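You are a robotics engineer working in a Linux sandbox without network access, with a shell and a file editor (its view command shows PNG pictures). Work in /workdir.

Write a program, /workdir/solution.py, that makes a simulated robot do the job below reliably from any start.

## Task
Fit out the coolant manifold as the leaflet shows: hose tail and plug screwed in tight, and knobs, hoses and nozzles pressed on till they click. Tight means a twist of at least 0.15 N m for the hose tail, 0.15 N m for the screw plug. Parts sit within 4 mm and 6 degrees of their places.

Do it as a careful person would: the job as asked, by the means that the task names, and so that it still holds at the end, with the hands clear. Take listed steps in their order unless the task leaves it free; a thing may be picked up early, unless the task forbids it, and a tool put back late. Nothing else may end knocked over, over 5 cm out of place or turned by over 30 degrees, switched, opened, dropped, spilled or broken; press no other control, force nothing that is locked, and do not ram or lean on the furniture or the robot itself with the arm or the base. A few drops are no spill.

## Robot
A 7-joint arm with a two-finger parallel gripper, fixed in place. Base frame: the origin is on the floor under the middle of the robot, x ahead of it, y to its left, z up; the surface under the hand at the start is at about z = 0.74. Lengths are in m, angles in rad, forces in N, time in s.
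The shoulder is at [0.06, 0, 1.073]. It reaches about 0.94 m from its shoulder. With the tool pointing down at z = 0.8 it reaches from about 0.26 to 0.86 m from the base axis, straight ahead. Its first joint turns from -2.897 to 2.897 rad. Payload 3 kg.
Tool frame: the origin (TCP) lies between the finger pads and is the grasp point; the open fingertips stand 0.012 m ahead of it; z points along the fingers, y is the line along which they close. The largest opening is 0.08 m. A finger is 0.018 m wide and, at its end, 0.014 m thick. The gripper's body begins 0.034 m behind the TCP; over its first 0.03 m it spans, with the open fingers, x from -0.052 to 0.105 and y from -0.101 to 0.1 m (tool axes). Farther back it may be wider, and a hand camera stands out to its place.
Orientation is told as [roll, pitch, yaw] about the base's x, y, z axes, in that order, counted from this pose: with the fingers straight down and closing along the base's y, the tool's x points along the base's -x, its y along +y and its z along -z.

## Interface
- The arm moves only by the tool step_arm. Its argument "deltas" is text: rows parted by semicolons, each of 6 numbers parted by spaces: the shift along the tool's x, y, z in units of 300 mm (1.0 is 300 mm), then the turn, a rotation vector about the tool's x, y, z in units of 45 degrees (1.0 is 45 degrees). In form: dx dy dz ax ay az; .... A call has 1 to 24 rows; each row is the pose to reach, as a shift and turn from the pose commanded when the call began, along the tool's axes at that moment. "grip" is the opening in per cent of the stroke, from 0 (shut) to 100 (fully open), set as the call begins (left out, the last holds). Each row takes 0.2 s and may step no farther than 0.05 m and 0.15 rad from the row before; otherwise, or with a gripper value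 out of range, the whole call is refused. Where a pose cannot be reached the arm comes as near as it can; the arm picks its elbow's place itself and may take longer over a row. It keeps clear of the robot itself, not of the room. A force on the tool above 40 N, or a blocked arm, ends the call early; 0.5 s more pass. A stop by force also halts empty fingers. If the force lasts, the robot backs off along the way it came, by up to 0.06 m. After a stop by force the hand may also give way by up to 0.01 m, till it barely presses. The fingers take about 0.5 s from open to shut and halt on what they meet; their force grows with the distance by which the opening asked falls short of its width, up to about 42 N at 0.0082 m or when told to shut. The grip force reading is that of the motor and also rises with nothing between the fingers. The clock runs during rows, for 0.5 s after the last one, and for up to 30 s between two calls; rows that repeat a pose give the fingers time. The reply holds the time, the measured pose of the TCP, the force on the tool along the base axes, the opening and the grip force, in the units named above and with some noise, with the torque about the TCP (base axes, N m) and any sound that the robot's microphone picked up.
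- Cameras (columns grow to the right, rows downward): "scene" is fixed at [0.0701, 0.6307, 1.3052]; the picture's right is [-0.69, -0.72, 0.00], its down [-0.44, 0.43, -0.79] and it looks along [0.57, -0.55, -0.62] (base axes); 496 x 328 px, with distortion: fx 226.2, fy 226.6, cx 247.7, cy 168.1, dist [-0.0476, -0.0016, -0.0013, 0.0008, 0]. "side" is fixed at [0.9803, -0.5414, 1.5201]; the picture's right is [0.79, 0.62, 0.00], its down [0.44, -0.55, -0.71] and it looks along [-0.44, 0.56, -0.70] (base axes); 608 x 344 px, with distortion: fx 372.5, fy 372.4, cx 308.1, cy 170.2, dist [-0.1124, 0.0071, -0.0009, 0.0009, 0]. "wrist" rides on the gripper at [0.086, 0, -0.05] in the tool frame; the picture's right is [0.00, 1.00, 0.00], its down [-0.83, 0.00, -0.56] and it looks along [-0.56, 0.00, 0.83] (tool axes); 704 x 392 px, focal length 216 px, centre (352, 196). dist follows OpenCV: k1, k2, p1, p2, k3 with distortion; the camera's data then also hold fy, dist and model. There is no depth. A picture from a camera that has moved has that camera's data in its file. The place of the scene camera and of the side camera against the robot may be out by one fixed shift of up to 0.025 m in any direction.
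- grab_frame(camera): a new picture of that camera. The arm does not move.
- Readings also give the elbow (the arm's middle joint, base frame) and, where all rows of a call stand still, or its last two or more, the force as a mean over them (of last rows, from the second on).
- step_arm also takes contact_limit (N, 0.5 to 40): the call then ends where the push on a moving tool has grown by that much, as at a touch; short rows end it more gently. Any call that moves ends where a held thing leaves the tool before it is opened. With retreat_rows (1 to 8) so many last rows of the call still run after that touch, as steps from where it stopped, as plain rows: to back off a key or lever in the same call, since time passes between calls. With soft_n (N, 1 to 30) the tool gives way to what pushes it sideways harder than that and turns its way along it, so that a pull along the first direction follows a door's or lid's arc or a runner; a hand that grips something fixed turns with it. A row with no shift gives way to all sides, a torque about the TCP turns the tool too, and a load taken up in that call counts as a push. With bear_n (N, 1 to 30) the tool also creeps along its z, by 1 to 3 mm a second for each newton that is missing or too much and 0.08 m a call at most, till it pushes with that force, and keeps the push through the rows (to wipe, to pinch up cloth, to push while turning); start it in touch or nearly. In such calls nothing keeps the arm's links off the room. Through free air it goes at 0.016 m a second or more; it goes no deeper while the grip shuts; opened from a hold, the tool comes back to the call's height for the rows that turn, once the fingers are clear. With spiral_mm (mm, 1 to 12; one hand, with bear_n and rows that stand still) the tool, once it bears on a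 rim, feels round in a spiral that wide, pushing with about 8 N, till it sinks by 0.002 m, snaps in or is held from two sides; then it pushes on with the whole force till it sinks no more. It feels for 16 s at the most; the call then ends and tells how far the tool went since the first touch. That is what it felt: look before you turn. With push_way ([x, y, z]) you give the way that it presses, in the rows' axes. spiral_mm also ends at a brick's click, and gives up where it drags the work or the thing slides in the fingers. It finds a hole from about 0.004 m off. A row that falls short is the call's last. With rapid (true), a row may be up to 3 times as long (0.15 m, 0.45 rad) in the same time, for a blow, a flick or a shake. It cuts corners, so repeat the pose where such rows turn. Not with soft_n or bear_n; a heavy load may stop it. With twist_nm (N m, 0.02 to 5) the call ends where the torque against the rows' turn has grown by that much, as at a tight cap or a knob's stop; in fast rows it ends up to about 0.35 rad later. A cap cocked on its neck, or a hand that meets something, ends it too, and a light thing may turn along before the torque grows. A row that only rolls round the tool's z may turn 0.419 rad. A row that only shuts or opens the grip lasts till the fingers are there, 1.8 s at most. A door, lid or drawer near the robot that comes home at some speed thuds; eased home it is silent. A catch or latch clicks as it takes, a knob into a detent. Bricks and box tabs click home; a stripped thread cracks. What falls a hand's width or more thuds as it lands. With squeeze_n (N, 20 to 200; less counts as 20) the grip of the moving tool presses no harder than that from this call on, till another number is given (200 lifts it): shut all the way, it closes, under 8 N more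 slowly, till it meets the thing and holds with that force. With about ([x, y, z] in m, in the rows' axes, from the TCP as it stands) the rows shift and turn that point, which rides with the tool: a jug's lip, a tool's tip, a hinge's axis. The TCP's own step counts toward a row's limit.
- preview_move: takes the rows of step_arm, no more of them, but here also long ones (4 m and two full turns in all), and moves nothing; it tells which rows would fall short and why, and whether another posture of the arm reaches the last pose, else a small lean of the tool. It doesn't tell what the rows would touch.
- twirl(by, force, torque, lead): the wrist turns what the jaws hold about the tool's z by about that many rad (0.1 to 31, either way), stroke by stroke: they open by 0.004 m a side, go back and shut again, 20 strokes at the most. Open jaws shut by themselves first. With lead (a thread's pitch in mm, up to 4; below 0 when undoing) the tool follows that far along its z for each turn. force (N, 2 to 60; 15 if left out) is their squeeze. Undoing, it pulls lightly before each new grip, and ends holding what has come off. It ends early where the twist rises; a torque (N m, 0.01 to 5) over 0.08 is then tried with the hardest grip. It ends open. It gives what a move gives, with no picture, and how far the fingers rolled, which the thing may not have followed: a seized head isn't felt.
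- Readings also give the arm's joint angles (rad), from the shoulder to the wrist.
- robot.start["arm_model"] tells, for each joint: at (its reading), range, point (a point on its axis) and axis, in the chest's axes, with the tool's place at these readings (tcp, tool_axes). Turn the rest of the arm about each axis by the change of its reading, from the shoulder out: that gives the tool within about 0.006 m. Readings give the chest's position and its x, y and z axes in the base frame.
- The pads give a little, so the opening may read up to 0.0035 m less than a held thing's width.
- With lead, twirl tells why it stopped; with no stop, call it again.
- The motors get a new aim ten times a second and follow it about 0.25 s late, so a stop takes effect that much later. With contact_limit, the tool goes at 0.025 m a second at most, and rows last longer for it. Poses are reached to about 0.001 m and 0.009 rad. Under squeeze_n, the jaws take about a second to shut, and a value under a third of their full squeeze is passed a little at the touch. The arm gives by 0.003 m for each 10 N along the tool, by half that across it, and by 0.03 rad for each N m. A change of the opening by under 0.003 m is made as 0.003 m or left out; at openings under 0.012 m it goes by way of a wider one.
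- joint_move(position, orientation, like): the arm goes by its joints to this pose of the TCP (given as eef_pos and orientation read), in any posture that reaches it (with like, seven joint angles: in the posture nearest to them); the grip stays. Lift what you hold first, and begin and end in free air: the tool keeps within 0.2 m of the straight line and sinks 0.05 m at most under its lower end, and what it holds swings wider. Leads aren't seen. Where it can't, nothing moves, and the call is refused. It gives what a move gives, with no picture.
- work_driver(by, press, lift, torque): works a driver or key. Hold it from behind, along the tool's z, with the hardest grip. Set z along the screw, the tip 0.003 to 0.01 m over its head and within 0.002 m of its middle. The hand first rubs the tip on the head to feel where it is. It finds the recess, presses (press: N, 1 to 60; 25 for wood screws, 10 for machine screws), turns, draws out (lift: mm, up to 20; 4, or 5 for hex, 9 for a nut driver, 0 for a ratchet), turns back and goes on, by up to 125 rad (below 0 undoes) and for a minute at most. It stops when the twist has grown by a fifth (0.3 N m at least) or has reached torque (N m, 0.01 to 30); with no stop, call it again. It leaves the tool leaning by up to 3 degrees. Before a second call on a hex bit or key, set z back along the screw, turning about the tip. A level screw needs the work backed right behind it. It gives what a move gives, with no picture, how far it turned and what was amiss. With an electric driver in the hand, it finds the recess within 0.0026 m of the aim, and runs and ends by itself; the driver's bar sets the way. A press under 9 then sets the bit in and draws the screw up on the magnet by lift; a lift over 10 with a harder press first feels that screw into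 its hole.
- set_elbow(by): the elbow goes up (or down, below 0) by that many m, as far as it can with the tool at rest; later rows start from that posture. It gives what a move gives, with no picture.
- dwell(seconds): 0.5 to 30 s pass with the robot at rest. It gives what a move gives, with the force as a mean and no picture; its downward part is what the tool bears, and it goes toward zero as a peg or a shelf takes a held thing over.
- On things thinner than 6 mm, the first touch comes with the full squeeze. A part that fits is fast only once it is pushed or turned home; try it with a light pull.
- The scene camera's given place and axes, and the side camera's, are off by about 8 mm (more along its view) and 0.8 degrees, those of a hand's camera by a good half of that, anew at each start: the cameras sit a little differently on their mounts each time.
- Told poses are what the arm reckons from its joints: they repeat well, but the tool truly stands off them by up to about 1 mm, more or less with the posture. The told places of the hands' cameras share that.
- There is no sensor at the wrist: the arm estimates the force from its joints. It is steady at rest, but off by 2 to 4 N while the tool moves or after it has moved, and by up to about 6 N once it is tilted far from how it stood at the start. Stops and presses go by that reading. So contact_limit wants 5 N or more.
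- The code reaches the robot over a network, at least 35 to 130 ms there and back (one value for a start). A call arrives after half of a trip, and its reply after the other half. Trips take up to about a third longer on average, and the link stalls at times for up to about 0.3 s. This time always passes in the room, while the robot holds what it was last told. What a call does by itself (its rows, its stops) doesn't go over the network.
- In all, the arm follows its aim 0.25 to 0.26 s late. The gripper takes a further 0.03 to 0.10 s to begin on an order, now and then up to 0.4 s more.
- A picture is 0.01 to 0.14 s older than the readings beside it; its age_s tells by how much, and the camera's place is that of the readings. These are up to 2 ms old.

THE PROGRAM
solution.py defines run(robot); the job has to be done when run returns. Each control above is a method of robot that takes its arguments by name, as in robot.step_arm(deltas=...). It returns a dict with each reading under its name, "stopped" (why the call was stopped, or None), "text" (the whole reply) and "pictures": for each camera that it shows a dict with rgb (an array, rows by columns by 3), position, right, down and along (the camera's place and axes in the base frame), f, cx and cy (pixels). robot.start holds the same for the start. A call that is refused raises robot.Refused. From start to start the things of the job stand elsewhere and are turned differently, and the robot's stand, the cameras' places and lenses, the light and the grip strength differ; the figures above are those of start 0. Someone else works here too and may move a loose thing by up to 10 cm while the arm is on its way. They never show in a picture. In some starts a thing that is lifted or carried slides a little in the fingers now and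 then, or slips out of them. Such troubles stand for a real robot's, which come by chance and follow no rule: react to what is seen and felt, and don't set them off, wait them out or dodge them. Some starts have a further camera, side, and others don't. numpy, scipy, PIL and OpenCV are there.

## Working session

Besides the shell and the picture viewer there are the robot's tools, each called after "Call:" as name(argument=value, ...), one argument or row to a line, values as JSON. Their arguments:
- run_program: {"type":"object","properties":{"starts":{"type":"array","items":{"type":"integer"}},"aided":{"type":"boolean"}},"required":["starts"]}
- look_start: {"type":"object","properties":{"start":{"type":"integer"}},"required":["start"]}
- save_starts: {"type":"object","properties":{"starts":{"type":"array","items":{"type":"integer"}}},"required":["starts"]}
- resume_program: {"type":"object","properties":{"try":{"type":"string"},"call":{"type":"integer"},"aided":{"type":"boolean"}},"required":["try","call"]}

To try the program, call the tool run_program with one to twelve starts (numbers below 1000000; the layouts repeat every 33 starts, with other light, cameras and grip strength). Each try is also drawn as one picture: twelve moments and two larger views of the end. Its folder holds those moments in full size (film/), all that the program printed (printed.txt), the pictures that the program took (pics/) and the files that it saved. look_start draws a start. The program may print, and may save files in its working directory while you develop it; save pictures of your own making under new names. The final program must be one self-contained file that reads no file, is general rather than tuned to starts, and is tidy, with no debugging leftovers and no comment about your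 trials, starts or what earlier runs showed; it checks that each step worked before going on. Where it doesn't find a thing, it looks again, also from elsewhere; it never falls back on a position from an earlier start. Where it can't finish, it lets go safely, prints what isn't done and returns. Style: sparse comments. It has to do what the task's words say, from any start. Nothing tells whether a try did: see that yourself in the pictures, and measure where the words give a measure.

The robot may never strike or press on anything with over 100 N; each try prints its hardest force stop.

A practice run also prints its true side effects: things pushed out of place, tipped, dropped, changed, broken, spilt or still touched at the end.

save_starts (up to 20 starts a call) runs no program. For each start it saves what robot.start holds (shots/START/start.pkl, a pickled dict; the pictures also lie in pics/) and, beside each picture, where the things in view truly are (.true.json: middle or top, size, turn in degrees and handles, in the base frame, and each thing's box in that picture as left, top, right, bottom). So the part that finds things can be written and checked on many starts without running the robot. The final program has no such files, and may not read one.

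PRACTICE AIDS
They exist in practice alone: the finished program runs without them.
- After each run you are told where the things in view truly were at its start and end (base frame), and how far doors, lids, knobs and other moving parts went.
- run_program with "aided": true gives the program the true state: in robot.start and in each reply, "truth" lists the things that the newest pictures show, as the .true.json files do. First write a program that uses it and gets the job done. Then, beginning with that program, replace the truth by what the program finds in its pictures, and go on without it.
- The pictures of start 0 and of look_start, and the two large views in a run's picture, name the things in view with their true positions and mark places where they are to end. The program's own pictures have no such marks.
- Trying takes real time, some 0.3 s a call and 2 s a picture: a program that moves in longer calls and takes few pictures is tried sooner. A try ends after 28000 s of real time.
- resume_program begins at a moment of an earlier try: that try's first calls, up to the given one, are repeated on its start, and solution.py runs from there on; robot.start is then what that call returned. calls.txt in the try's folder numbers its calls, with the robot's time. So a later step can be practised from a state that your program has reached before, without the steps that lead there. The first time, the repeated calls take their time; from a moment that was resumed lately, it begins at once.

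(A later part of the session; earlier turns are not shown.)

```bash
cd /workdir; ls; wc -l src/*.py; cat src/g_job.py
```

```text
dev
pics
runs
shots
solution.py
src
start0
  146 src/a_geom.py
  126 src/b_shapes.py
  269 src/c_sight.py
  314 src/d_bench.py
  150 src/e_arm.py
  249 src/f_plan.py
  674 src/g_job.py
   11 src/z_run.py
 1939 total


# ---------------------------------------------------------------- the job

class Job:
    def __init__(self, robot):
        self.robot, self.arm, self.eye = robot, Arm(robot), Eye(robot.start)
        self.bench = None
        self.thing = self.grip = None
        self.todo = list(STEPS)
        self.stale = False

    # ---- getting about

    def look(self):
        picture = self.robot.grab_frame(camera='wrist')['pictures']['wrist']
        return View(self.eye, picture, self.arm.T[:3, 3], self.arm.gap)

    def route(self, goal, obstacles, margin):
        """Legs up, across and down to goal that keep the margin, or None."""
        arm, bench = self.arm, self.bench
        q = arm.posture(goal)
        if q is None:
            return None
        load = apply(self.grip.held, self.thing.shape.skin) if self.grip else None
        if self.grip and self.grip.doubt:
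            load = np.r_[load, load - self.grip.doubt * arm.T[2, :3]]
        start, yaws = arm.T, (arm.yaw, unwound(goal, q))
        lowest = min(start[2, 3], goal[2, 3])
        for level, back in product(np.arange(lowest, bench.table + .42, .025), (None, .0, .08, .16)):
            a, b = (shifted(T, Z * max(level - T[2, 3], 0)) for T in (start, goal))
            stops = [(a, yaws[0]), (b, yaws[1])]
            if back is not None:
                if level < bench.table + .12:
                    continue
                for k, (T, yaw) in enumerate(list(stops)):
                    inward = T[:3, 3] - back * bench.frame[:3, 0]
                    inward[:2] *= np.clip(norm(inward[:2]), .42, .72) / norm(inward[:2])
                    stops.insert(1 + k, (pose(inward, facing(yaw)), yaw))
            across = np.concatenate([leg(p, r, u, v) for (p, u), (r, v) in zip(stops, stops[1:])])
            checked = np.concatenate([[a]] + [leg(p, r, u, v, .012) for (p, u), (r, v) in zip(stops, stops[1:])])
            if obstacles.clearance(checked, arm.gap, load) < margin:
                continue
            legs = [leg(start, a, yaws[0], yaws[0]), across, leg(b, goal, yaws[1], yaws[1])]
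            if arm.can_follow(np.concatenate(legs), q):
                return [part for part, length in zip(legs, (a[2, 3] - start[2, 3], 1, b[2, 3] - goal[2, 3])) if length > MM]
        return None

    def go(self, goal):
        if not self.grip:
            self.arm.raise_elbow()
        obstacles = self.bench.obstacles(self.thing if self.grip else None)
        legs = self.route(goal, obstacles, .014) or self.route(goal, obstacles, .005)
        for poses in legs or ():
            self.arm.follow(poses)
        return bool(legs)

    def travel(self, goal):
        if not self.go(goal):
            raise Trouble('there is no free way')

    @property
    def home(self):
        return pose(self.bench.at(-.18, 0, .3), facing(heading(self.bench.frame[:3, 0])))

    def untangle(self):
        """Frees an arm that has got into a posture from which no route leads home."""
        arm, home = self.arm, self.home
        if self.route(home, self.bench.obstacles(self.thing if self.grip else None), -1):
            return
        for _ in range(12):
            if arm.T[2, 3] < home[2, 3] and not arm.stopped:
                arm.nudge(.04 * Z)
        if arm.T[2, 3] > home[2, 3] - .08:
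            arm.rearrange(home)

    def viewpoints(self, target, height, count, thing=None):
        """Poses from which the camera sees target from well different sides."""
        obstacles, others = self.bench.obstacles(), self.bench.obstacles(thing)
        ahead = heading(self.bench.frame[:3, 0])
        options = []
        for yaw, pitch, rise in product(np.arange(-100, 181, 20) * DEG, np.array([-24, -12, 0, 14]) * DEG, (0, .03, .07)):
            R = facing(ahead + yaw, pitch)
            for back in (0, .05, .1):
                T = pose(target - (height + rise) * R[:, 2] - back * target / norm(target[:2]) * (1, 1, 0), R)
                options.append((T, abs(yaw) / 25 + abs(pitch) / 3 + 3 * rise + 3 * back))
        chosen, sides = [], []
        while options and len(chosen) < count:
            rays = np.array([apply(T, CAMERA[:3, 3])[0] - target for T, _ in options])
            rays /= norm(rays)[:, None]
            spread = np.arccos(np.clip(rays @ np.array(sides).T, -1, 1)).min(1) if sides else np.zeros(len(rays))
            for k in np.argsort([cost for _, cost in options] - np.minimum(spread, .9)):
                T = options[k][0]
                options[k] = None
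                q = apply(inv(T @ CAMERA), target)[0]
                if (abs(q[0]) < q[2] and -.6 * q[2] < q[1] < .2 * q[2] and obstacles.clearance(T[None], FULL_GAP) > .018
                        and not others.blocks_sight(apply(T, CAMERA[:3, 3])[0], target) and self.arm.posture(T) is not None):
                    chosen.append(T)
                    sides.append(rays[k])
                    break
            options = [option for option in options if option]
        return sorted(chosen, key=lambda T: abs(unwound(T, self.arm.posture(T)) - self.arm.yaw))

    def views_from(self, poses):
        views = []
        if self.arm.gap < FULL_GAP - .005:
            self.arm.grip(FULL_GAP)
        for T in poses:
            if self.go(T):
                views.append(self.look())
        return views

    # ---- finding things

    def find_manifold(self):
        start = self.robot.start
        table = .74
        view = View(self.eye, start['pictures']['wrist'], start['eef_pos'], start['finger_gap'])
        height = max(self.arm.T[2, 3], table + .3)
        for azimuth in np.array([0, 25, 50, 75, -25, -50, -75, 0]) * DEG:
            frame = spot_manifold(view, table)
            if frame is not None:
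                return frame, view
            there = pose(turn(Z * azimuth) @ (.42, 0, height), facing(azimuth))
            self.arm.move(pose(self.arm.T[:3, 3] * (1, 1, 0) + height * Z, self.arm.T[:3, :3]), grip=100)
            self.arm.move(there)
            view = self.look()
        raise Trouble('the manifold was not found')

    def place_leaflet(self, views):
        rim = np.array([self.bench.at(.16, y) for y in np.linspace(-.25, .25, 11)])
        views = sorted(views, key=lambda view: -view.sees(rim).sum())[:6]
        leaflet, score = spot_leaflet(views, self.bench.frame)
        if score > .3:
            self.bench.leaflet = leaflet

    def calibrate(self, views, reaches):
        """Fits the manifold's pose and the camera's mount together."""
        bench = self.bench
        views = [view for view in views if norm(view.camera[:3, 3] - bench.frame[:3, 3]) < .42]
        spread = [.01, .01, .01, 1e-5, 1e-5, .03]
        bench.frame = fit(FITTING_GROUPS, bench.frame, views, reaches, spread, eye=self.eye)
        bench.frame = fit(MANIFOLD_GROUPS, bench.frame, views, (2, 2, 2), spread, eye=self.eye)
        return share(agreement(FITTING_GROUPS, bench.frame, views))

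    def survey_views(self, shift):
        spots = [(-.17, y, 1) for y in (-.3, 0, .3)] + [(.05, y, 2) for y in (.42, .21, 0, -.22, -.44)]
        views = []
        for x, y, count in spots:
            target = self.bench.at(x + shift, y + 2 * shift, .02)
            views += self.views_from(self.viewpoints(target, .21 + abs(shift) / 2, count))
        return views

    def survey(self, views=None):
        """Finds all parts that are still loose, from more sides if need be."""
        bench = self.bench
        wanted = [step.shape for step in self.todo]
        views = views or self.survey_views(0)
        for shift in (.05, -.05, None):
            self.place_leaflet(views)
            if bench.find(wanted, views) or shift is None:
                break
            views = views[-13:] + self.survey_views(shift)

    def set_up(self):
        arm = self.arm
        frame, view = self.find_manifold()
        self.bench = bench = Bench(frame)
        ahead = heading(frame[:3, 0])
        views = [view]
        arm.move(pose(arm.T[:3, 3] * (1, 1, 0) + max(arm.T[2, 3], bench.table + .28) * Z, arm.T[:3, :3]), grip=100)
        for side in (1, -1):
            arm.move(pose(bench.at(-.1, .1 * side, .25), facing(ahead - .3 * side)))
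            views.append(self.look())
        self.calibrate(views, (12, 10, 8, 6, 4, 3))
        self.place_leaflet(views)
        views += self.survey_views(0)
        self.calibrate(views, (8, 6, 4, 3, 2))
        self.survey(views)
        close = []
        for y, height in ((.06, .075), (-.06, .075), (0, .1)):
            close += self.views_from(self.viewpoints(bench.at(0, y, .04), height, 3))
        if self.calibrate(close + views, (6, 4, 3, 2, 2)) < .5:
            raise Trouble('the manifold does not show clearly')
        self.place_leaflet(views)
        for thing in bench.things:
            thing.T = bench.refine(thing.shape, thing.T, bench.best_views(thing.middle, views))[0]

    def confirm(self, view):
        if any(self.bench.shows_gone(thing, view) for thing in self.bench.things if not thing.seated):
            self.stale = True
            raise Trouble('something has been moved')

    def inspect(self, thing):
        """Two near views of a thing."""
        height = .075 + thing.skin[:, 2].max() - thing.middle[2]
        views = self.views_from(self.viewpoints(thing.middle, height, 2, thing))
        if len(views) < 2:
            views += self.views_from(self.viewpoints(thing.middle, height + .06, 3, thing))
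        if len(views) < 2:
            raise Trouble(f'the {thing.shape.name} cannot be looked at')
        return views

    def locate(self, thing):
        """Measures where a loose thing is now; gives the views used."""
        views = self.inspect(thing)
        found = self.bench.find_again(thing, views)
        if found:
            thing.T = found.T
        for view in views:
            self.confirm(view)
        if not found:
            self.stale = True
            raise Trouble(f'the {thing.shape.name} is not where it was')
        return views

    # ---- handling

    def take(self, thing, grip, views):
        """Shuts the fingers on a thing, after a last look from just above it."""
        arm, shape = self.arm, thing.shape
        arm.grip(grip.opening)
        self.travel(shifted(grip.T, Z * (thing.skin[:, 2].max() + .018 - fingertips(grip.T, grip.opening))))
        view = self.look()
        self.confirm(view)
        T, counts = self.bench.refine(shape, thing.T, views + [view])
        shift = (apply(T, shape.middle)[0] - thing.middle) * (1, 1, 0)
        if norm(shift) > .003 or (counts[-1, 0] < .35 * counts[-1, 1] and len(thing.failed) < 2):
            raise Trouble(f'the {shape.name} has shifted')
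        goal = shifted(grip.T, shift)
        arm.settle(shifted(goal, Z * (arm.T[2, 3] - goal[2, 3])))
        arm.move(shifted(goal, .003 * Z), step=.005, contact_limit=9)
        arm.move(goal)
        arm.settle(goal)
        arm.grip(0)
        self.thing, self.grip = thing, grip
        grip.held, grip.gap = pose((inv(arm.T) @ goal)[:3, 3] * (1, 0, 1)) @ grip.held, arm.gap
        self.check_grip()

    def lift(self):
        """Raises the held thing; if it slides far in the fingers, it is put back."""
        before = inv(self.grip.held)[:3, 3]
        self.arm.move(shifted(self.arm.T, .03 * Z), step=.01)
        self.look_in_hand()
        slide = norm(inv(self.grip.held)[:3, 3] - before)
        if slide > .012:
            self.set_down(shifted(self.arm.T, min(slide - .03, 0) * Z))
            raise Trouble(f'the {self.thing.shape.name} stayed behind')

    def holding(self):
        return self.grip is not None and self.arm.gap > .003

    def check_grip(self):
        if not self.holding():
            raise Trouble(f'the {self.thing.shape.name} is not in the hand')

    def look_in_hand(self):
        """Measures how the held thing sits between the fingers."""
        self.check_grip()
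        grip, shape, view = self.grip, self.thing.shape, self.look()
        spins = shape is TAIL and abs(grip.held[2, 2]) > .95

        def fitted(held, freedom=.12):
            spread = [.0015, .0004, .002, freedom / 10, freedom, .15 if spins else freedom / 10]
            T = fit(group(shape), view.tool @ held, [view], (8, 6, 4, 3, 2, 2), spread, None, view.tool[:3, :3],
                    inv(held)[:3, 3])
            hits, total = agreement(group(shape), T, [view])[0]
            return inv(view.tool) @ T, hits / (total + 20)

        changes = [[SPINS[2]] if spins else [],
                   [pose(-slide * view.tool[2, :3]) for slide in np.arange(.004, min(shape.height, .042), .005)],
                   [pose(R=turn(Y * tilt * DEG)) for tilt in (7, -7, 18, -18, 35, -35)]]
        best, most = fitted(grip.held)
        most += .05
        for options in changes:
            if most > .72 and abs(self.arm.gap - grip.gap) < 1.5 * MM:
                break
            for found, score in [fitted(change @ (best if most > .4 else grip.held)) for change in options]:
                if score > most + .05:
                    best, most = found, score
        # A lean too small to measure counts as none.
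        lean = swing(best[:3, 2], grip.planned[:3, 2])
        if norm(lean) < min(3 * DEG, MM / norm(best[:3, 3])):
            best = fitted(pose(R=turn(lean)) @ best, 1e-4)[0]
        grip.doubt = shape.height * (most <= .3)
        if not grip.doubt:
            grip.held, grip.gap = best, self.arm.gap

    def feel_down(self, goal, point, limit, step=1.2 * MM, zero=None):
        """Lowers the hand toward goal till it pushes with limit or a part clicks; keeps the push straight."""
        arm = self.arm
        target, clicks = apply(goal, point)[0], arm.clicks
        if zero is None:
            arm.nudge(-.5 * MM * Z)
            zero = arm.force
        for _ in range(60):
            load, error = arm.force - zero, target - apply(arm.T, point)[0]
            if load[2] > limit or arm.clicks > clicks or arm.stopped or error[2] > 2.5 * MM:
                break
            sideways = norm(load[:2])
            shift = .3 * MM * load[:2] * max(1 - 1.2 / (sideways + 1e-9), 0) + .5 * error[:2] * (sideways < 2.5)
            rotation = turn_of(goal[:3, :3] @ arm.T[:3, :3].T)
            arm.nudge(np.r_[shift, -step * (1 + .4 * (load[2] > 4))], .5 * rotation * (norm(rotation) > .008))
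        return zero

    def ease(self, zero):
        """Takes the load off the tool."""
        for _ in range(4):
            load = self.arm.force - zero
            if norm(load) < 2:
                break
            radial = self.arm.T[:3, 3] * (1, 1, 0) / norm(self.arm.T[:2, 3])
            self.arm.nudge(MM * (.35 * load + .1 * load[2] * Z + .15 * (load[2] * radial + load @ radial * Z)))

    def release_width(self, T):
< truncated lines 333-372 >
..., .267, .332, .382)], 15, 0))
        for some, step, margin in batches:
            options = []
            for spot in some:
                yaws = heading(spot) + np.arange(0, 360, step) * DEG
                goals = np.array([self.over(spot, yaw) for yaw in yaws])
                room = obstacles.room(goals, self.release_width(goals[0]))
                merits = np.zeros(len(yaws))
                for k, T in enumerate(goals @ self.grip.held):
                    if tilt_of(T) > .5:
                        thing = Thing(shape, bench.laid(shape, toppled(shape, T[:3, :3]), spot))
                        grip = handling_grip(arm, obstacles, thing, square_grips)
                        merits[k] = grip.merit if grip else 0
                merits += (np.roll(merits, 1) + np.roll(merits, -1)) / 2 - 3 * np.abs(wrap(yaws - heading(spot) - .7))
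                merits += np.minimum(room[:, 2], .02) / MM + 100 * min(obstacles.tree.query(spot)[0], .06)
                for yaw, goal, merit, (_, beside, around) in zip(yaws, goals, merits, room):
                    above = shifted(goal, .025 * Z)
                    if (beside > max(margin, MM) and around > 0 and reachable(arm, goal)
                            and obstacles.clearance(above[None], arm.gap) > max(.8 * margin, .01)
                            and obstacles.tree.query(apply(goal @ self.grip.held, shape.skin))[0].min() > .008):
                        options.append((merit, spot, yaw))
            yield from (option[1:] for option in sorted(options, key=lambda option: -option[0])[:8])

    def set_down(self, goal):
        """Lowers the held thing till it stands, which it should at goal, and lets go."""
        arm = self.arm
        spare = self.bench.obstacles(self.thing).room(goal[None], self.release_width(goal))[0].min()
        zero = self.feel_down(shifted(goal, .007 * Z), np.zeros(3), 4.5, 2.5 * MM)
        self.ease(self.feel_down(shifted(goal, -np.clip(spare, 0, .006) * Z), np.zeros(3), 4.5, zero=zero))
        self.let_go()

    def put_down(self):
        """Sets the held thing down in the open, as near to upright as the grip allows."""
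        thing = self.thing
        for spot, yaw in self.places():
            if self.go(shifted(self.over(spot, yaw), (.025 + self.grip.doubt) * Z)):
                break
        else:
            raise Trouble('there is no free place on the table')
        self.look_in_hand()
        goal = self.over(spot, yaw)
        height = max(self.arm.T[2, 3], goal[2, 3] + .02)
        self.arm.move(shifted(goal, (height - goal[2, 3]) * Z))
        if height > goal[2, 3] + .03 and self.arm.lower_to(goal[2, 3] + .02):
            self.let_go()
        else:
            self.set_down(goal)
        thing.T = self.bench.laid(thing.shape, toppled(thing.shape, thing.T[:3, :3]), thing.middle)

    # ---- fitting

    def bring_over(self, seat):
        """Holds the thing just over its seat; gives the hand's pose with the thing home."""
        arm, shape, grip = self.arm, self.thing.shape, self.grip
        self.travel(shifted(seat @ inv(grip.held), Z * (shape.entry + .02)))
        self.look_in_hand()
        goal, foot = seat @ inv(grip.held), grip.held[:3, 3]
        room = self.bench.obstacles(self.thing).room(np.array([goal, shifted(goal, Z * shape.entry)]), arm.gap + .008)
        askew = norm(turn_of(grip.planned[:3, :3].T @ grip.held[:3, :3]))
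        fussy = shape.screw and len(self.thing.failed) < 4
        if (askew > (4 if fussy else 20) * DEG or (fussy and norm(foot[:2]) > .0025) or arm.posture(goal) is None
                or not -.0075 < arm.gap - grip.width < .004 or (room < NEEDED_ROOM - 1.5 * MM).any()):
            raise Trouble(f'the {shape.name} has slid in the fingers')
        arm.move(shifted(goal, Z * (shape.entry + .012)), step=.01)
        arm.settle(shifted(goal, Z * (shape.entry + .012)), foot)
        arm.move(shifted(goal, Z * (shape.entry + .002)), step=.005)
        return goal

    def feel_round(self, zero):
        self.ease(zero)
        self.arm.nudge(bear_n=9, spiral_mm=4, push_way=list(-Z @ self.arm.T[:3, :3]))

    def stroke_start(self):
        """Where the hand is to begin short strokes round a screw; None if it has room to go all round."""
        arm = self.arm
        poses = pose(arm.T[:3, 3]) @ SPINS @ pose(R=facing(0))
        room = self.bench.obstacles(self.thing).room(poses, arm.gap + .008)[:, 2]
        if room.min() > 2 * MM:
            return None
        room[[arm.posture(T) is None for T in poses]] = -1
        room = np.min([np.roll(room, k) for k in range(5)], 0)
        near = np.abs(wrap(np.arange(len(poses)) * 15 * DEG - arm.yaw)) < 90 * DEG
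        return poses[np.argmax(room + near)]

    def tighten(self, level):
        """Turns the screw in till the twist rises twice running, or rises and the fingers then slide round."""
        arm, start = self.arm, self.stroke_start()
        rolled, stops = 0, []
        while rolled < 50 and stops[-2:] != [True, True]:
            by = 1 if start is not None or stops[-1:] == [True] else 10
            R = facing(arm.yaw) if start is None else start[:3, :3]
            if stops:
                arm.move(pose(np.r_[self.thing.T[:2, 3], level + by * THREAD * MM / (2 * np.pi)], R))
            elif start is not None:
                arm.move(pose(arm.T[:3, 3], R))
            arm.read(self.robot.twirl(by=by, force=20 if self.thing.shape is TAIL else 35,
                                      torque=.22 if any(stops) or rolled > 30 else .3, lead=THREAD))
            stops.append('twist' in str(arm.stopped))
            rolled += by
        return any(stops)

    def unscrew(self):
        arm = self.arm
        for _ in range(2):
            arm.read(self.robot.twirl(by=-16, force=40, lead=-THREAD))
            if arm.squeezing:
                break
        arm.grip(0)

    def screw_in(self, seat):
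        arm = self.arm
        goal = self.bring_over(seat)
        self.feel_round(self.feel_down(goal, self.grip.held[:3, 3], 3.5, .8 * MM))
        self.check_grip()
        self.thing.T = arm.T @ self.grip.held
        self.grip = None
        tight = self.tighten(goal[2, 3])
        self.rise_from(self.thing)
        return tight

    def resists_pull(self, zero):
        arm = self.arm
        for _ in range(5):
            arm.nudge(.8 * MM * Z)
            if arm.force[2] - zero[2] < -4.5:
                return True
        return False

    def press_home(self, goal):
        """Pushes the held part down till it clicks; gives whether it is fast."""
        arm, foot, clicks = self.arm, self.grip.held[:3, 3], self.arm.clicks
        zero = self.feel_down(goal, foot, 9)
        if arm.clicks == clicks and apply(arm.T, foot)[0, 2] - apply(goal, foot)[0, 2] > self.thing.shape.entry - 3 * MM:
            self.feel_round(zero)
        if arm.clicks == clicks:
            self.feel_down(shifted(goal, -2 * MM * Z), foot, 35, zero=zero)
        if arm.clicks == clicks and not arm.stopped and arm.force[2] - zero[2] > 30:
            arm.nudge(-7 * MM * Z)
        self.ease(zero)
        fast = arm.clicks > clicks or self.resists_pull(zero)
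        if fast:
            self.ease(zero)
            self.let_go()
        return fast

    def press_on(self, seat):
        for _ in range(2):
            if self.press_home(self.bring_over(seat)):
                return True
            self.lift()
        raise Trouble(f'the {self.thing.shape.name} does not click')

    def press_in_place(self, seat):
        """Straightens a held part that is on its seat already, and presses it home."""
        arm, T = self.arm, self.arm.T @ self.grip.held
        goal = turned_like(self.thing, seat) @ inv(self.grip.held)
        arm.move(shifted(goal, Z * (T[2, 3] - seat[2, 3])), step=.002)
        zero = arm.force
        if T[2, 3] > seat[2, 3] + .003 or not self.resists_pull(zero):
            return self.press_home(goal)
        self.ease(zero)
        self.let_go()
        return True

    def sits_at(self, thing, seat):
        shape = thing.shape
        thing.T = seat = turned_like(thing, seat)
        views = self.inspect(thing)
        if shape is TAIL:
            thing.T = max(thing.T @ SPINS[:4], key=lambda T: sum(view.cover(shape, T) for view in views))
        thing.T, counts = self.bench.refine(shape, thing.T, views, (8, 6, 4, 3, 2, 2), level=False)
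        off, allowed = inv(seat) @ thing.T, (6 if shape.screw or thing.tries > 3 else 4.7) * DEG
        return (share(counts) > .4 and norm(apply(off, shape.middle) - shape.middle)[0] < .004 and off[2, 3] < .0025
                and tilt_of(off) < allowed and (not shape.keyed or abs(heading(off[:3, 0])) < allowed))

    def seat_of(self, step):
        seat = self.bench.frame @ pose(np.multiply(step.foot, MM))
        if step.under:
            hose = next(thing for thing in self.bench.things if thing.shape is step.under)
            seat[:3, 3] = apply(hose.T, (step.under.height - step.under.entry) * Z)[0]
        return seat

    def is_at(self, thing, step):
        off = inv(self.seat_of(step)) @ thing.T
        return (norm(off[:2, 3]) < .005 and abs(off[2, 3]) < thing.shape.entry + .003 and tilt_of(off) < 15 * DEG
                and turned_like(thing, self.seat_of(step))[:3, 0] @ thing.T[:3, 0] > .8)

    def choose(self):
        """The step of the present picture, and the part, that are easiest to do next."""
        options = [(step, thing) for step in self.todo if step.picture == self.todo[0].picture
                   for thing in self.bench.things if thing.shape is step.shape and not thing.seated]
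        if not options:
            self.stale = True
            raise Trouble(f'the {self.todo[0].shape.name} was not found')
        merits = []
        for step, thing in options:
            if self.is_at(thing, step):
                return step, thing
        for step, thing in options:
            grip = fitting_grip(self.arm, self.bench.obstacles(thing), thing, self.seat_of(step))
            merits.append(min(grip.merit if grip else 0, 22) - 5 * thing.tries)
            if merits[-1] == 22:
                break
        return options[int(np.argmax(merits))]

    def drag(self, thing):
        """Slides a thing that cannot be gripped by pressing on it with the shut fingers."""
        arm = self.arm
        T, shift = plan_drag(arm, self.bench, thing)
        thing.failed.append(T[:3, :3])
        arm.grip(0)
        self.travel(shifted(T, Z * (thing.skin[:, 2].max() + .018 - fingertips(T, 0))))
        arm.move(shifted(T, .005 * Z), step=.005, contact_limit=9)
        arm.settle(shifted(T, .005 * Z))
        self.stale = True
        self.feel_down(shifted(T, -.004 * Z), np.zeros(3), 5)
        arm.move(shifted(arm.T, shift), step=.004)
        self.rise_from(thing)

    def make_room(self, thing, seat):
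        """Moves the loose part that keeps the hand from a thing, or else the thing itself."""
        arm, bench = self.arm, self.bench
        near = [other for other in bench.things
                if other is not thing and not other.seated and norm((other.middle - thing.middle)[:2]) < .13]
        for other in sorted(near, key=lambda other: norm(other.middle - thing.middle))[:3]:
            if next_grip(arm, bench.obstacles(thing, other), thing, seat):
                views = self.locate(other)
                grip = any_grip(arm, bench.obstacles(other), other)
                if grip:
                    self.take(other, grip, views)
                    self.lift()
                    return self.put_down()
                if tilt_of(thing.T) < .1:
                    return self.drag(other)
        self.drag(thing)

    def attempt(self):
        """One handling of a part: it is fitted, or brought to where it can be taken better."""
        step, thing = self.choose()
        shape, seat = step.shape, self.seat_of(step)
        thing.tries += 1
        views = self.locate(thing)
        grip = next_grip(self.arm, self.bench.obstacles(thing), thing, seat)
        if grip is None:
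            return self.make_room(thing, seat)
        if len(thing.failed) > 9 and tilt_of(thing.T) > .1:
            thing.failed = []
            return self.drag(thing)
        in_place = self.is_at(thing, step)
        try:
            self.take(thing, grip, views)
            if in_place and shape.screw:
                self.unscrew()
            fast = in_place and not shape.screw and self.press_in_place(seat)
            if not fast:
                self.lift()
                if grip.seat is None or in_place:
                    return self.put_down()
                fast = self.screw_in(grip.seat) if shape.screw else self.press_on(grip.seat)
        except Trouble:
            thing.failed += [grip.T[:3, :3], self.arm.T[:3, :3]]
            raise
        if not (self.sits_at(thing, seat) and fast):
            raise Trouble(f'the {shape.name} is not home')
        thing.seated = True
        self.todo.remove(step)
        print(f'{shape.name} fitted')

    def review(self):
        """Looks the finished manifold over; a part that is gone is to be fitted again."""
        bench = self.bench
        views = self.views_from(self.viewpoints(bench.at(0, 0, .08), .2, 3))
        for step in STEPS:
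            for thing in [thing for thing in bench.things if thing.shape is step.shape and self.is_at(thing, step)]:
                verdicts = [bench.shows_gone(thing, view) for view in views]
                if verdicts.count(True) > max(verdicts.count(False), 1):
                    thing.seated, self.stale = False, True
                    self.todo.append(step)

    def recover(self):
        """Gets the hand empty and clear after trouble."""
        arm = self.arm
        self.stale |= bool(arm.stopped)
        for _ in range(3):
            if arm.T[2, 3] < self.home[2, 3]:
                arm.nudge(.012 * Z)
        self.untangle()
        if self.holding():
            self.look_in_hand()
            self.put_down()
        elif self.grip:
            self.grip, self.stale = None, True
            self.bench.things.remove(self.thing)

    def work(self):
        self.set_up()
        trouble, idle = False, 0
        while self.todo and idle < 24:
            left = len(self.todo)
            try:
                if trouble:
                    self.recover()
                    trouble = False
                if self.stale:
                    self.survey()
                    self.stale = False
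                self.attempt()
                if not self.todo:
                    self.review()
            except (Trouble, self.robot.Refused) as error:
                print(error)
                trouble = True
            idle = 0 if len(self.todo) < left else idle + 1

    def withdraw(self):
        """Sets down whatever is still held and takes the hand away from the work."""
        if self.grip:
            self.recover()
        if self.bench:
            self.travel(self.home)
```

```bash
cd /workdir; cat src/e_arm.py; cat dev/ed.py; cat dev/hook.py; cat dev/x_full.py; cat src/z_run.py
```

```text
# ---------------------------------------------------------------- the arm

def lean_and_yaw(T):
    lean = swing(-Z, T[:3, 2])
    return lean, heading(turn(-lean) @ -T[:3, 0])


def unwound(T, q):
    """The hand's yaw, counted on the side of the wrist's dead zone that posture q is on."""
    rough = q[0] + q[2] - q[6]
    return rough + wrap(lean_and_yaw(T)[1] - rough)


def leg(a, b, yaw_a, yaw_b, step=.03):
    """Poses from a (left out) to b, a row apart."""
    lean_a, lean_b = lean_and_yaw(a)[0], lean_and_yaw(b)[0]
    count = max(norm(b[:3, 3] - a[:3, 3]) / step, (abs(yaw_b - yaw_a) + norm(lean_b - lean_a)) / .12)
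    return np.array([pose(a[:3, 3] + t * (b[:3, 3] - a[:3, 3]),
                          turn(lean_a + t * (lean_b - lean_a)) @ facing(yaw_a + t * (yaw_b - yaw_a)))
                     for t in np.linspace(0, 1, int(count) + 2)[1:]])


class Arm:
    """The robot's calls, its latest readings and its reach."""

    def __init__(self, robot):
        self.robot, start = robot, robot.start
        model = start['arm_model']
        chest = pose(start['chest position'], np.array(start['chest axes']).T)
        self.pivots = apply(chest, np.array(model['point']))
        self.axes = np.array(model['axis']) @ chest[:3, :3].T
        self.axes /= norm(self.axes)[:, None]
        self.spins = np.cross(np.eye(3), self.axes[:, None])
        self.tool = chest @ pose(model['tcp'], np.array(model['tool_axes']).T)
        self.at = np.array(model['at'])
        self.low, self.high = np.array(model['range']).T
        self.low[3] = .52
        self.clicks = 0
        self.read(start)

    def read(self, reply):
        self.T = pose(reply['eef_pos'], Rotation.from_euler('xyz', reply['orientation']).as_matrix() @ DOWN)
        self.q = np.array(reply['joint angles'])
        self.force = np.array(reply.get('mean force', reply['ft_force']))
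        self.torque = np.array(reply['ft_torque'])
        self.gap, self.elbow = reply['finger_gap'], np.array(reply['elbow'])
        self.stopped, self.squeezing = reply['stopped'], reply['grip_force'] > 5
        self.clicks += any(word in str(reply.get('heard')) for word in ('snap', 'click'))
        return reply

    @property
    def yaw(self):
        return unwound(self.T, self.q)

    def forward(self, q):
        R, p, axes, pivots = np.eye(3), np.zeros(3), [], []
        for axis, pivot, K, angle in zip(self.axes, self.pivots, self.spins, q - self.at):
            axes.append(R @ axis)
            pivots.append(R @ pivot + p)
            R = R @ (np.eye(3) + np.sin(angle) * K + (1 - np.cos(angle)) * K @ K)
            p = pivots[-1] - R @ pivot
        T = pose(p, R) @ self.tool
        return T, np.c_[np.cross(axes, T[:3, 3] - pivots), .3 * np.array(axes)].T

    def solve(self, T, q, margin, centring):
        for _ in range(25):
            q = np.clip(q, self.low + margin, self.high - margin)
            now, J = self.forward(q)
            error = np.r_[T[:3, 3] - now[:3, 3], .3 * turn_of(T[:3, :3] @ now[:3, :3].T)]
            if norm(error) < 5e-4:
                return q
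            inverse = J.T @ np.linalg.inv(J @ J.T + 1e-4 * np.eye(6))
            step = inverse @ error - centring * q[2] * (np.eye(7) - inverse @ J)[2]
            q = q + step * min(1, .6 / np.abs(step).max())
        return None

    def posture(self, T):
        """Joint angles that reach T with the elbow up and well inside their ranges, or None."""
        if norm(T[:3, 3] - .21 * T[:3, 2] - self.pivots[1]) > .81:
            return None
        azimuth = heading(T[:3, 3] - self.pivots[0])
        roll = wrap(lean_and_yaw(T)[1] - azimuth - np.pi / 4) + np.pi / 4
        q = self.solve(T, np.array([azimuth, .4, 0, 2, 0, .7, -roll]), .14, .5)
        # A steeply leaning hand keeps off the straight wrist, where the arm can flip over.
        return None if q is None or (T[2, 2] > -.85 and (q[5] < .4 or abs(q[4]) > 2)) else q

    def can_follow(self, poses, end):
        """Whether the arm gets along poses to about posture end without flipping its wrist."""
        q, straightest = self.q, min(self.q[5], end[5], .25) - .1
        for T in poses[::-2][::-1]:
            q = self.solve(T, q, .02, 0)
            if q is None or q[5] < straightest:
                return False
        return True

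    def rows(self, steps, **options):
        """One call; steps are poses in the frame of the tool as last commanded."""
        table = np.c_[steps[:, :3, 3] / .3, turn_of(steps[:, :3, :3]) / (np.pi / 4)]
        deltas = '; '.join(' '.join(f'{value:.6f}' for value in row) for row in table)
        return self.read(self.robot.step_arm(deltas=deltas, **options))

    def follow(self, poses, **options):
        for part in np.array_split(poses, np.ceil(len(poses) / 21)):
            self.rows(inv(self.T) @ np.r_[part, part[[-1] * 3]], **options)
            if self.stopped:
                raise Trouble(f'the arm was stopped: {self.stopped}')
            if self.off(part[-1]) > .015:
                raise Trouble('the arm fell short')

    def off(self, T, point=np.zeros(3)):
        return norm(apply(T, point) - apply(self.T, point))[0] + .06 * norm(turn_of(T[:3, :3] @ self.T[:3, :3].T))

    def move(self, T, step=.03, **options):
        """A straight move with less than half a turn."""
        yaw = self.yaw
        self.follow(leg(self.T, T, yaw, yaw + wrap(lean_and_yaw(T)[1] - yaw), step), **options)

    def settle(self, T, point=np.zeros(3)):
        """Corrects the pose till the given point of the tool frame is where T has it."""
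        for _ in range(4):
            if self.off(T, point) < .5 * MM:
                break
            self.move(T)

    def nudge(self, shift=np.zeros(3), rotation=np.zeros(3), **options):
        """Adds to the commanded pose, in the base's axes, and feels the force at rest."""
        R = self.T[:3, :3]
        return self.rows(np.array([pose(shift @ R, turn(rotation @ R))] * 4), **options)

    def lower_to(self, height):
        """Sinks slowly to that height; gives whether something was touched on the way."""
        depths = np.linspace(0, self.T[2, 3] - height, 22)[1:, None]
        self.rows(np.array([pose(shift) for shift in -depths * self.T[2, :3]]), contact_limit=8)
        return bool(self.stopped)

    def raise_elbow(self):
        """Brings the elbow back over the line to the wrist if it has wandered sideways."""
        across = np.cross(Z, self.T[:3, 3] - .21 * self.T[:3, 2] - self.pivots[1])
        if abs((self.elbow - self.pivots[1]) @ across) > .1 * norm(across):
            self.read(self.robot.set_elbow(by=.1))

    def rearrange(self, T):
        """Goes to T by the joints, into the usual posture."""
        orientation = Rotation.from_matrix(T[:3, :3] @ DOWN).as_euler('xyz')
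        self.read(self.robot.joint_move(position=list(T[:3, 3]), orientation=list(orientation), like=list(self.posture(T))))

    def grip(self, gap):
        self.rows(np.array([pose()] * 5), grip=float(np.clip(100 * gap / FULL_GAP, 0, 100)))
def sub(p,*pairs):
    s=open(p).read()
    for a,b in pairs:
        assert s.count(a)==1,(p,a,s.count(a)); s=s.replace(a,b)
    open(p,'w').write(s)
def between(p,a,b,new):
    s=open(p).read(); i=s.index(a); j=s.index(b,i); open(p,'w').write(s[:i]+new+s[j:])
J='src/g_job.py'; P='src/f_plan.py'; A='src/e_arm.py'; B='src/d_bench.py'; C='src/c_sight.py'; S='src/b_shapes.py'; G='src/a_geom.py'


# ================= DEV HOOK =================
import pickle, time, json, traceback
np.set_printoptions(suppress=True, precision=4, linewidth=200)
LOG = dict(n=0, calls=0, truth={}, t0=time.time())
def dbg(*a): _print('[%d]' % LOG['calls'], *a, file=LOGF, flush=True)
LOGF = open('log.txt', 'w')
def quiet(): pass
class Spy:
    def __init__(s, robot): s._r = robot; s.start = robot.start; s.Refused = robot.Refused
    def __getattr__(s, name):
        f = getattr(s._r, name)
        def g(**kw):
            o = f(**kw); LOG['calls'] += 1
            if name == 'grab_frame': LOG['last'] = o
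            if o.get('heard') or o.get('stopped'): dbg('   ~', name, 't', o.get('time_s'), o.get('heard'), str(o.get('stopped'))[:150])
            return o
        return g
_look = Job.look
def look(self):
    v = _look(self); o = LOG['last']; p = dict(o['pictures']['wrist']); p.pop('rgb')
    st = dict(pic=p, position=self.arm.T[:3, 3].copy(), gap=self.arm.gap, truth=o.get('truth'), call=LOG['calls'], mount=self.eye.mount, gain=self.eye.gain,
              png=cv2.imencode('.png', o['pictures']['wrist']['rgb'])[1], q=self.arm.q)
    if self.bench: st.update(frame=self.bench.frame, leaflet=self.bench.leaflet, things=[(t.shape.name, t.T, t.seated) for t in self.bench.things])
    if self.grip: st.update(held=self.grip.held, name=self.thing.shape.name)
    pickle.dump(st, open('v%03d.pkl' % LOG['n'], 'wb')); v.n = LOG['n']; LOG['n'] += 1; v.truth = o.get('truth')
    if o.get('truth'):
        names = {t['name'] for t in o['truth']}
        for n in names: LOG['truth'][n] = [t for t in o['truth'] if t['name'] == n] + ([t for t in LOG['truth'].get(n, [])][:3] if n == 'tap knob' else [])
    return v
Job.look = look
TN = {'knob': 'tap knob', 'plug': 'screw plug'}
def versus(shape, T):
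    c = apply(T, shape.middle)[0]; L = LOG['truth'].get(TN.get(shape.name, shape.name))
    s = '%s at %s tilt %.1f head %.0f' % (shape.name, c.round(4), tilt_of(T) / DEG, heading(T[:3, 2] if .3 < tilt_of(T) < 2.8 else T[:3, 0]) / DEG)
    if L:
        t = min(L, key=lambda t: norm(c - t['centre']) + .002 * L.index(t)); s += ' | err %s tilt %s yaw %s' % (((c - t['centre']) / MM).round(1), t['tilt'], t['yaw'])
    return s
def wrap_method(cls, name, after=None, before=None):
    f = getattr(cls, name)
    def g(self, *a, **k):
        t = time.process_time()
        if before: before(self, *a, **k)
        r = f(self, *a, **k)
        if after: after(self, r, time.process_time() - t, *a, **k)
        return r
    setattr(cls, name, g)
def eyetxt(e): d = inv(CAMERA) @ e.mount; return 'eye %s %s' % ((d[:3, 3] / MM).round(1), (turn_of(d[:3, :3]) / DEG).round(2))
wrap_method(Job, 'calibrate', lambda s, r, t, *a: dbg('calib %.2f' % r, s.bench.frame[:3, 3], round(heading(s.bench.frame[:3, 0]) / DEG, 2), eyetxt(s.eye), 'cpu %.1f' % t))
def lf(s): L = inv(s.bench.frame) @ s.bench.leaflet; return '%s %.1f' % (L[:2, 3], heading(L[:3, 0]) / DEG)
wrap_method(Job, 'place_leaflet', lambda s, r, t, *a: dbg('leaflet', lf(s)))
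wrap_method(Bench, 'find', lambda s, r, t, shapes, views: dbg('found %d of %d' % (sum(not q.seated for q in s.things), len(shapes)), 'cpu %.1f' % t, 'views', len(views), [getattr(v, 'n', -1) for v in views][-1], 'missing', [x.name for x in shapes if x not in [q.shape for q in s.things if not q.seated]]))
wrap_method(Bench, 'find_raised', lambda s, r, t, shapes, views: dbg('  raised', r and versus(r.shape, r.T), 'cpu %.1f' % t))
def setup_done(s, r, t):
    for th in s.bench.things: dbg('  ', versus(th.shape, th.T))
    pickle.dump(dict(mount=s.eye.mount, gain=s.eye.gain, frame=s.bench.frame, leaflet=s.bench.leaflet, things=[(t.shape.name, t.T, t.seated) for t in s.bench.things], model=s.robot.start['arm_model'], calls=LOG['calls'], q=s.arm.q), open('setup.pkl', 'wb'))
    dbg('setup cpu %.0f real %.0f' % (t, time.time() - LOG['t0']))
wrap_method(Job, 'set_up', setup_done)
def posetxt(T): l, y = lean_and_yaw(T); return '%s yaw %.0f pitch %.0f roll %.0f' % (T[:3, 3], y / DEG, np.arcsin(T[2, 0]) / DEG, np.arcsin(T[2, 1]) / DEG)
def heldtxt(h): return 'foot %s axis %s' % ((h[:3, 3] / MM).round(1), (np.arcsin(np.clip(h[:2, 2], -1, 1)) / DEG).round(1))
wrap_method(Job, 'locate', lambda s, r, t, th: dbg('locate', versus(th.shape, th.T), 'v', [v.n for v in r]))
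wrap_method(Job, 'take', before=lambda s, th, g, v: dbg('pick', posetxt(g.T), 'w %.1f open %.1f' % (g.width / MM, g.opening / MM), heldtxt(g.held), 'merit %.0f' % g.merit, 'rough' * g.rough))
_ag = agreement
def agreement(*a, **k):
    r = _ag(*a, **k); LOG['ag'] = r; return r
def ih(s, r, t):
    T = s.arm.T @ s.grip.held; dbg('  inhand v%d' % (LOG['n'] - 1), LOG['ag'][0], heldtxt(s.grip.held), 'gap %.1f' % (s.arm.gap / MM), versus(s.thing.shape, T).split('|')[-1])
wrap_method(Job, 'look_in_hand', ih)
wrap_method(Job, 'put_down', lambda s, r, t: dbg('  released', versus(s.thing.shape, s.thing.T), 'cpu %.0f' % t), before=lambda s: dbg('put_down pitch %.1f' % (s.resting_pitch(False)[0] / DEG), '%.0f | ledge %.1f %.0f' % (s.resting_pitch(False)[1], s.resting_pitch(True)[0] / DEG, s.resting_pitch(True)[1])))
wrap_method(Job, 'sits_at', lambda s, r, t, th, seat: dbg('sits', r, '%.2f' % share(LOG['ag']), 'off', ((inv(seat) @ th.T)[:3, 3] / MM).round(1), versus(th.shape, th.T)))
wrap_method(Job, 'feel_round', lambda s, r, t, z: dbg('  spiral', s.arm.T[:3, 3], LOG['reply'].get('the tool went since the first touch')))
_read = Arm.read
def read(s, reply):
    LOG['reply'] = reply; r = _read(s, reply)
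    if LOG.get('trace') is not None: LOG['trace'].append((s.T.copy(), s.force.copy()))
    if 'strokes' in reply: dbg('  twirl', posetxt(s.T), 'rolled', reply['fingers rolled'], 'strokes', reply['strokes'], 'T', s.torque)
    return r
Arm.read = read
def fd0(s, *a, **k): LOG['trace'] = []
def fd1(s, zero0, t, goal, point, limit, *a, **k):
    tr, LOG['trace'] = LOG['trace'], None
    rows = ['%.1f,%.1f,%.1f:%.0f,%.0f,%.0f' % (*((apply(T, point) - apply(goal, point))[0] / MM), *(F - zero0)) for T, F in tr]
    dbg('  feel %g n=%d' % (limit, len(tr)), ' '.join(rows[-LOG.get('show', 3):]))
wrap_method(Job, 'feel_down', fd1, fd0)
wrap_method(Job, 'resists_pull', lambda s, r, t, z: dbg('  pull', r))
wrap_method(Job, 'review', lambda s, r, t: dbg('review', [x.shape.name for x in s.todo]))
wrap_method(Job, 'recover', before=lambda s: dbg('RECOVER', posetxt(s.arm.T), 'gap %.1f' % (s.arm.gap / MM), 'stale', s.stale))
_plan_drag = plan_drag
def plan_drag(arm, bench, thing):
    t = time.process_time(); T, sh = _plan_drag(arm, bench, thing); dbg('DRAG', versus(thing.shape, thing.T), posetxt(T), 'shift', (sh / MM).round(), 'cpu %.0f' % (time.process_time() - t)); return T, sh
wrap_method(Job, 'drag', lambda s, r, t, th: dbg('  dragged', posetxt(s.arm.T)))
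wrap_method(Arm, 'rearrange', lambda s, r, t, T: dbg('  REARRANGED', s.q))
_print = print
def print(*a, **k):
    ok = str(a[0]).endswith('fitted')
    dbg('' if ok else '!!', *a)
    if not ok: _print('[%d]' % LOG['calls'], *a, **k)
def run(robot):
    LOG['show'] = 3
    job = Job(Spy(robot))
    for phase in (job.work, job.withdraw):
        try: phase()
        except Exception: traceback.print_exc(file=__import__('sys').stdout)
    quiet()
    print('real %.0f s, %d calls, %d views, left %d' % (time.time() - LOG['t0'], LOG['calls'], LOG['n'], len(job.todo)))


def run(robot):
    job = Job(robot)
    for phase in (job.work, job.withdraw):
        try:
            phase()
        except Exception as error:
            print(f'Stopped: {error}')
    missing = [step.shape.name for step in job.todo]
    print('Not fitted: ' + ', '.join(missing) if missing else 'The manifold is fitted out.')
```

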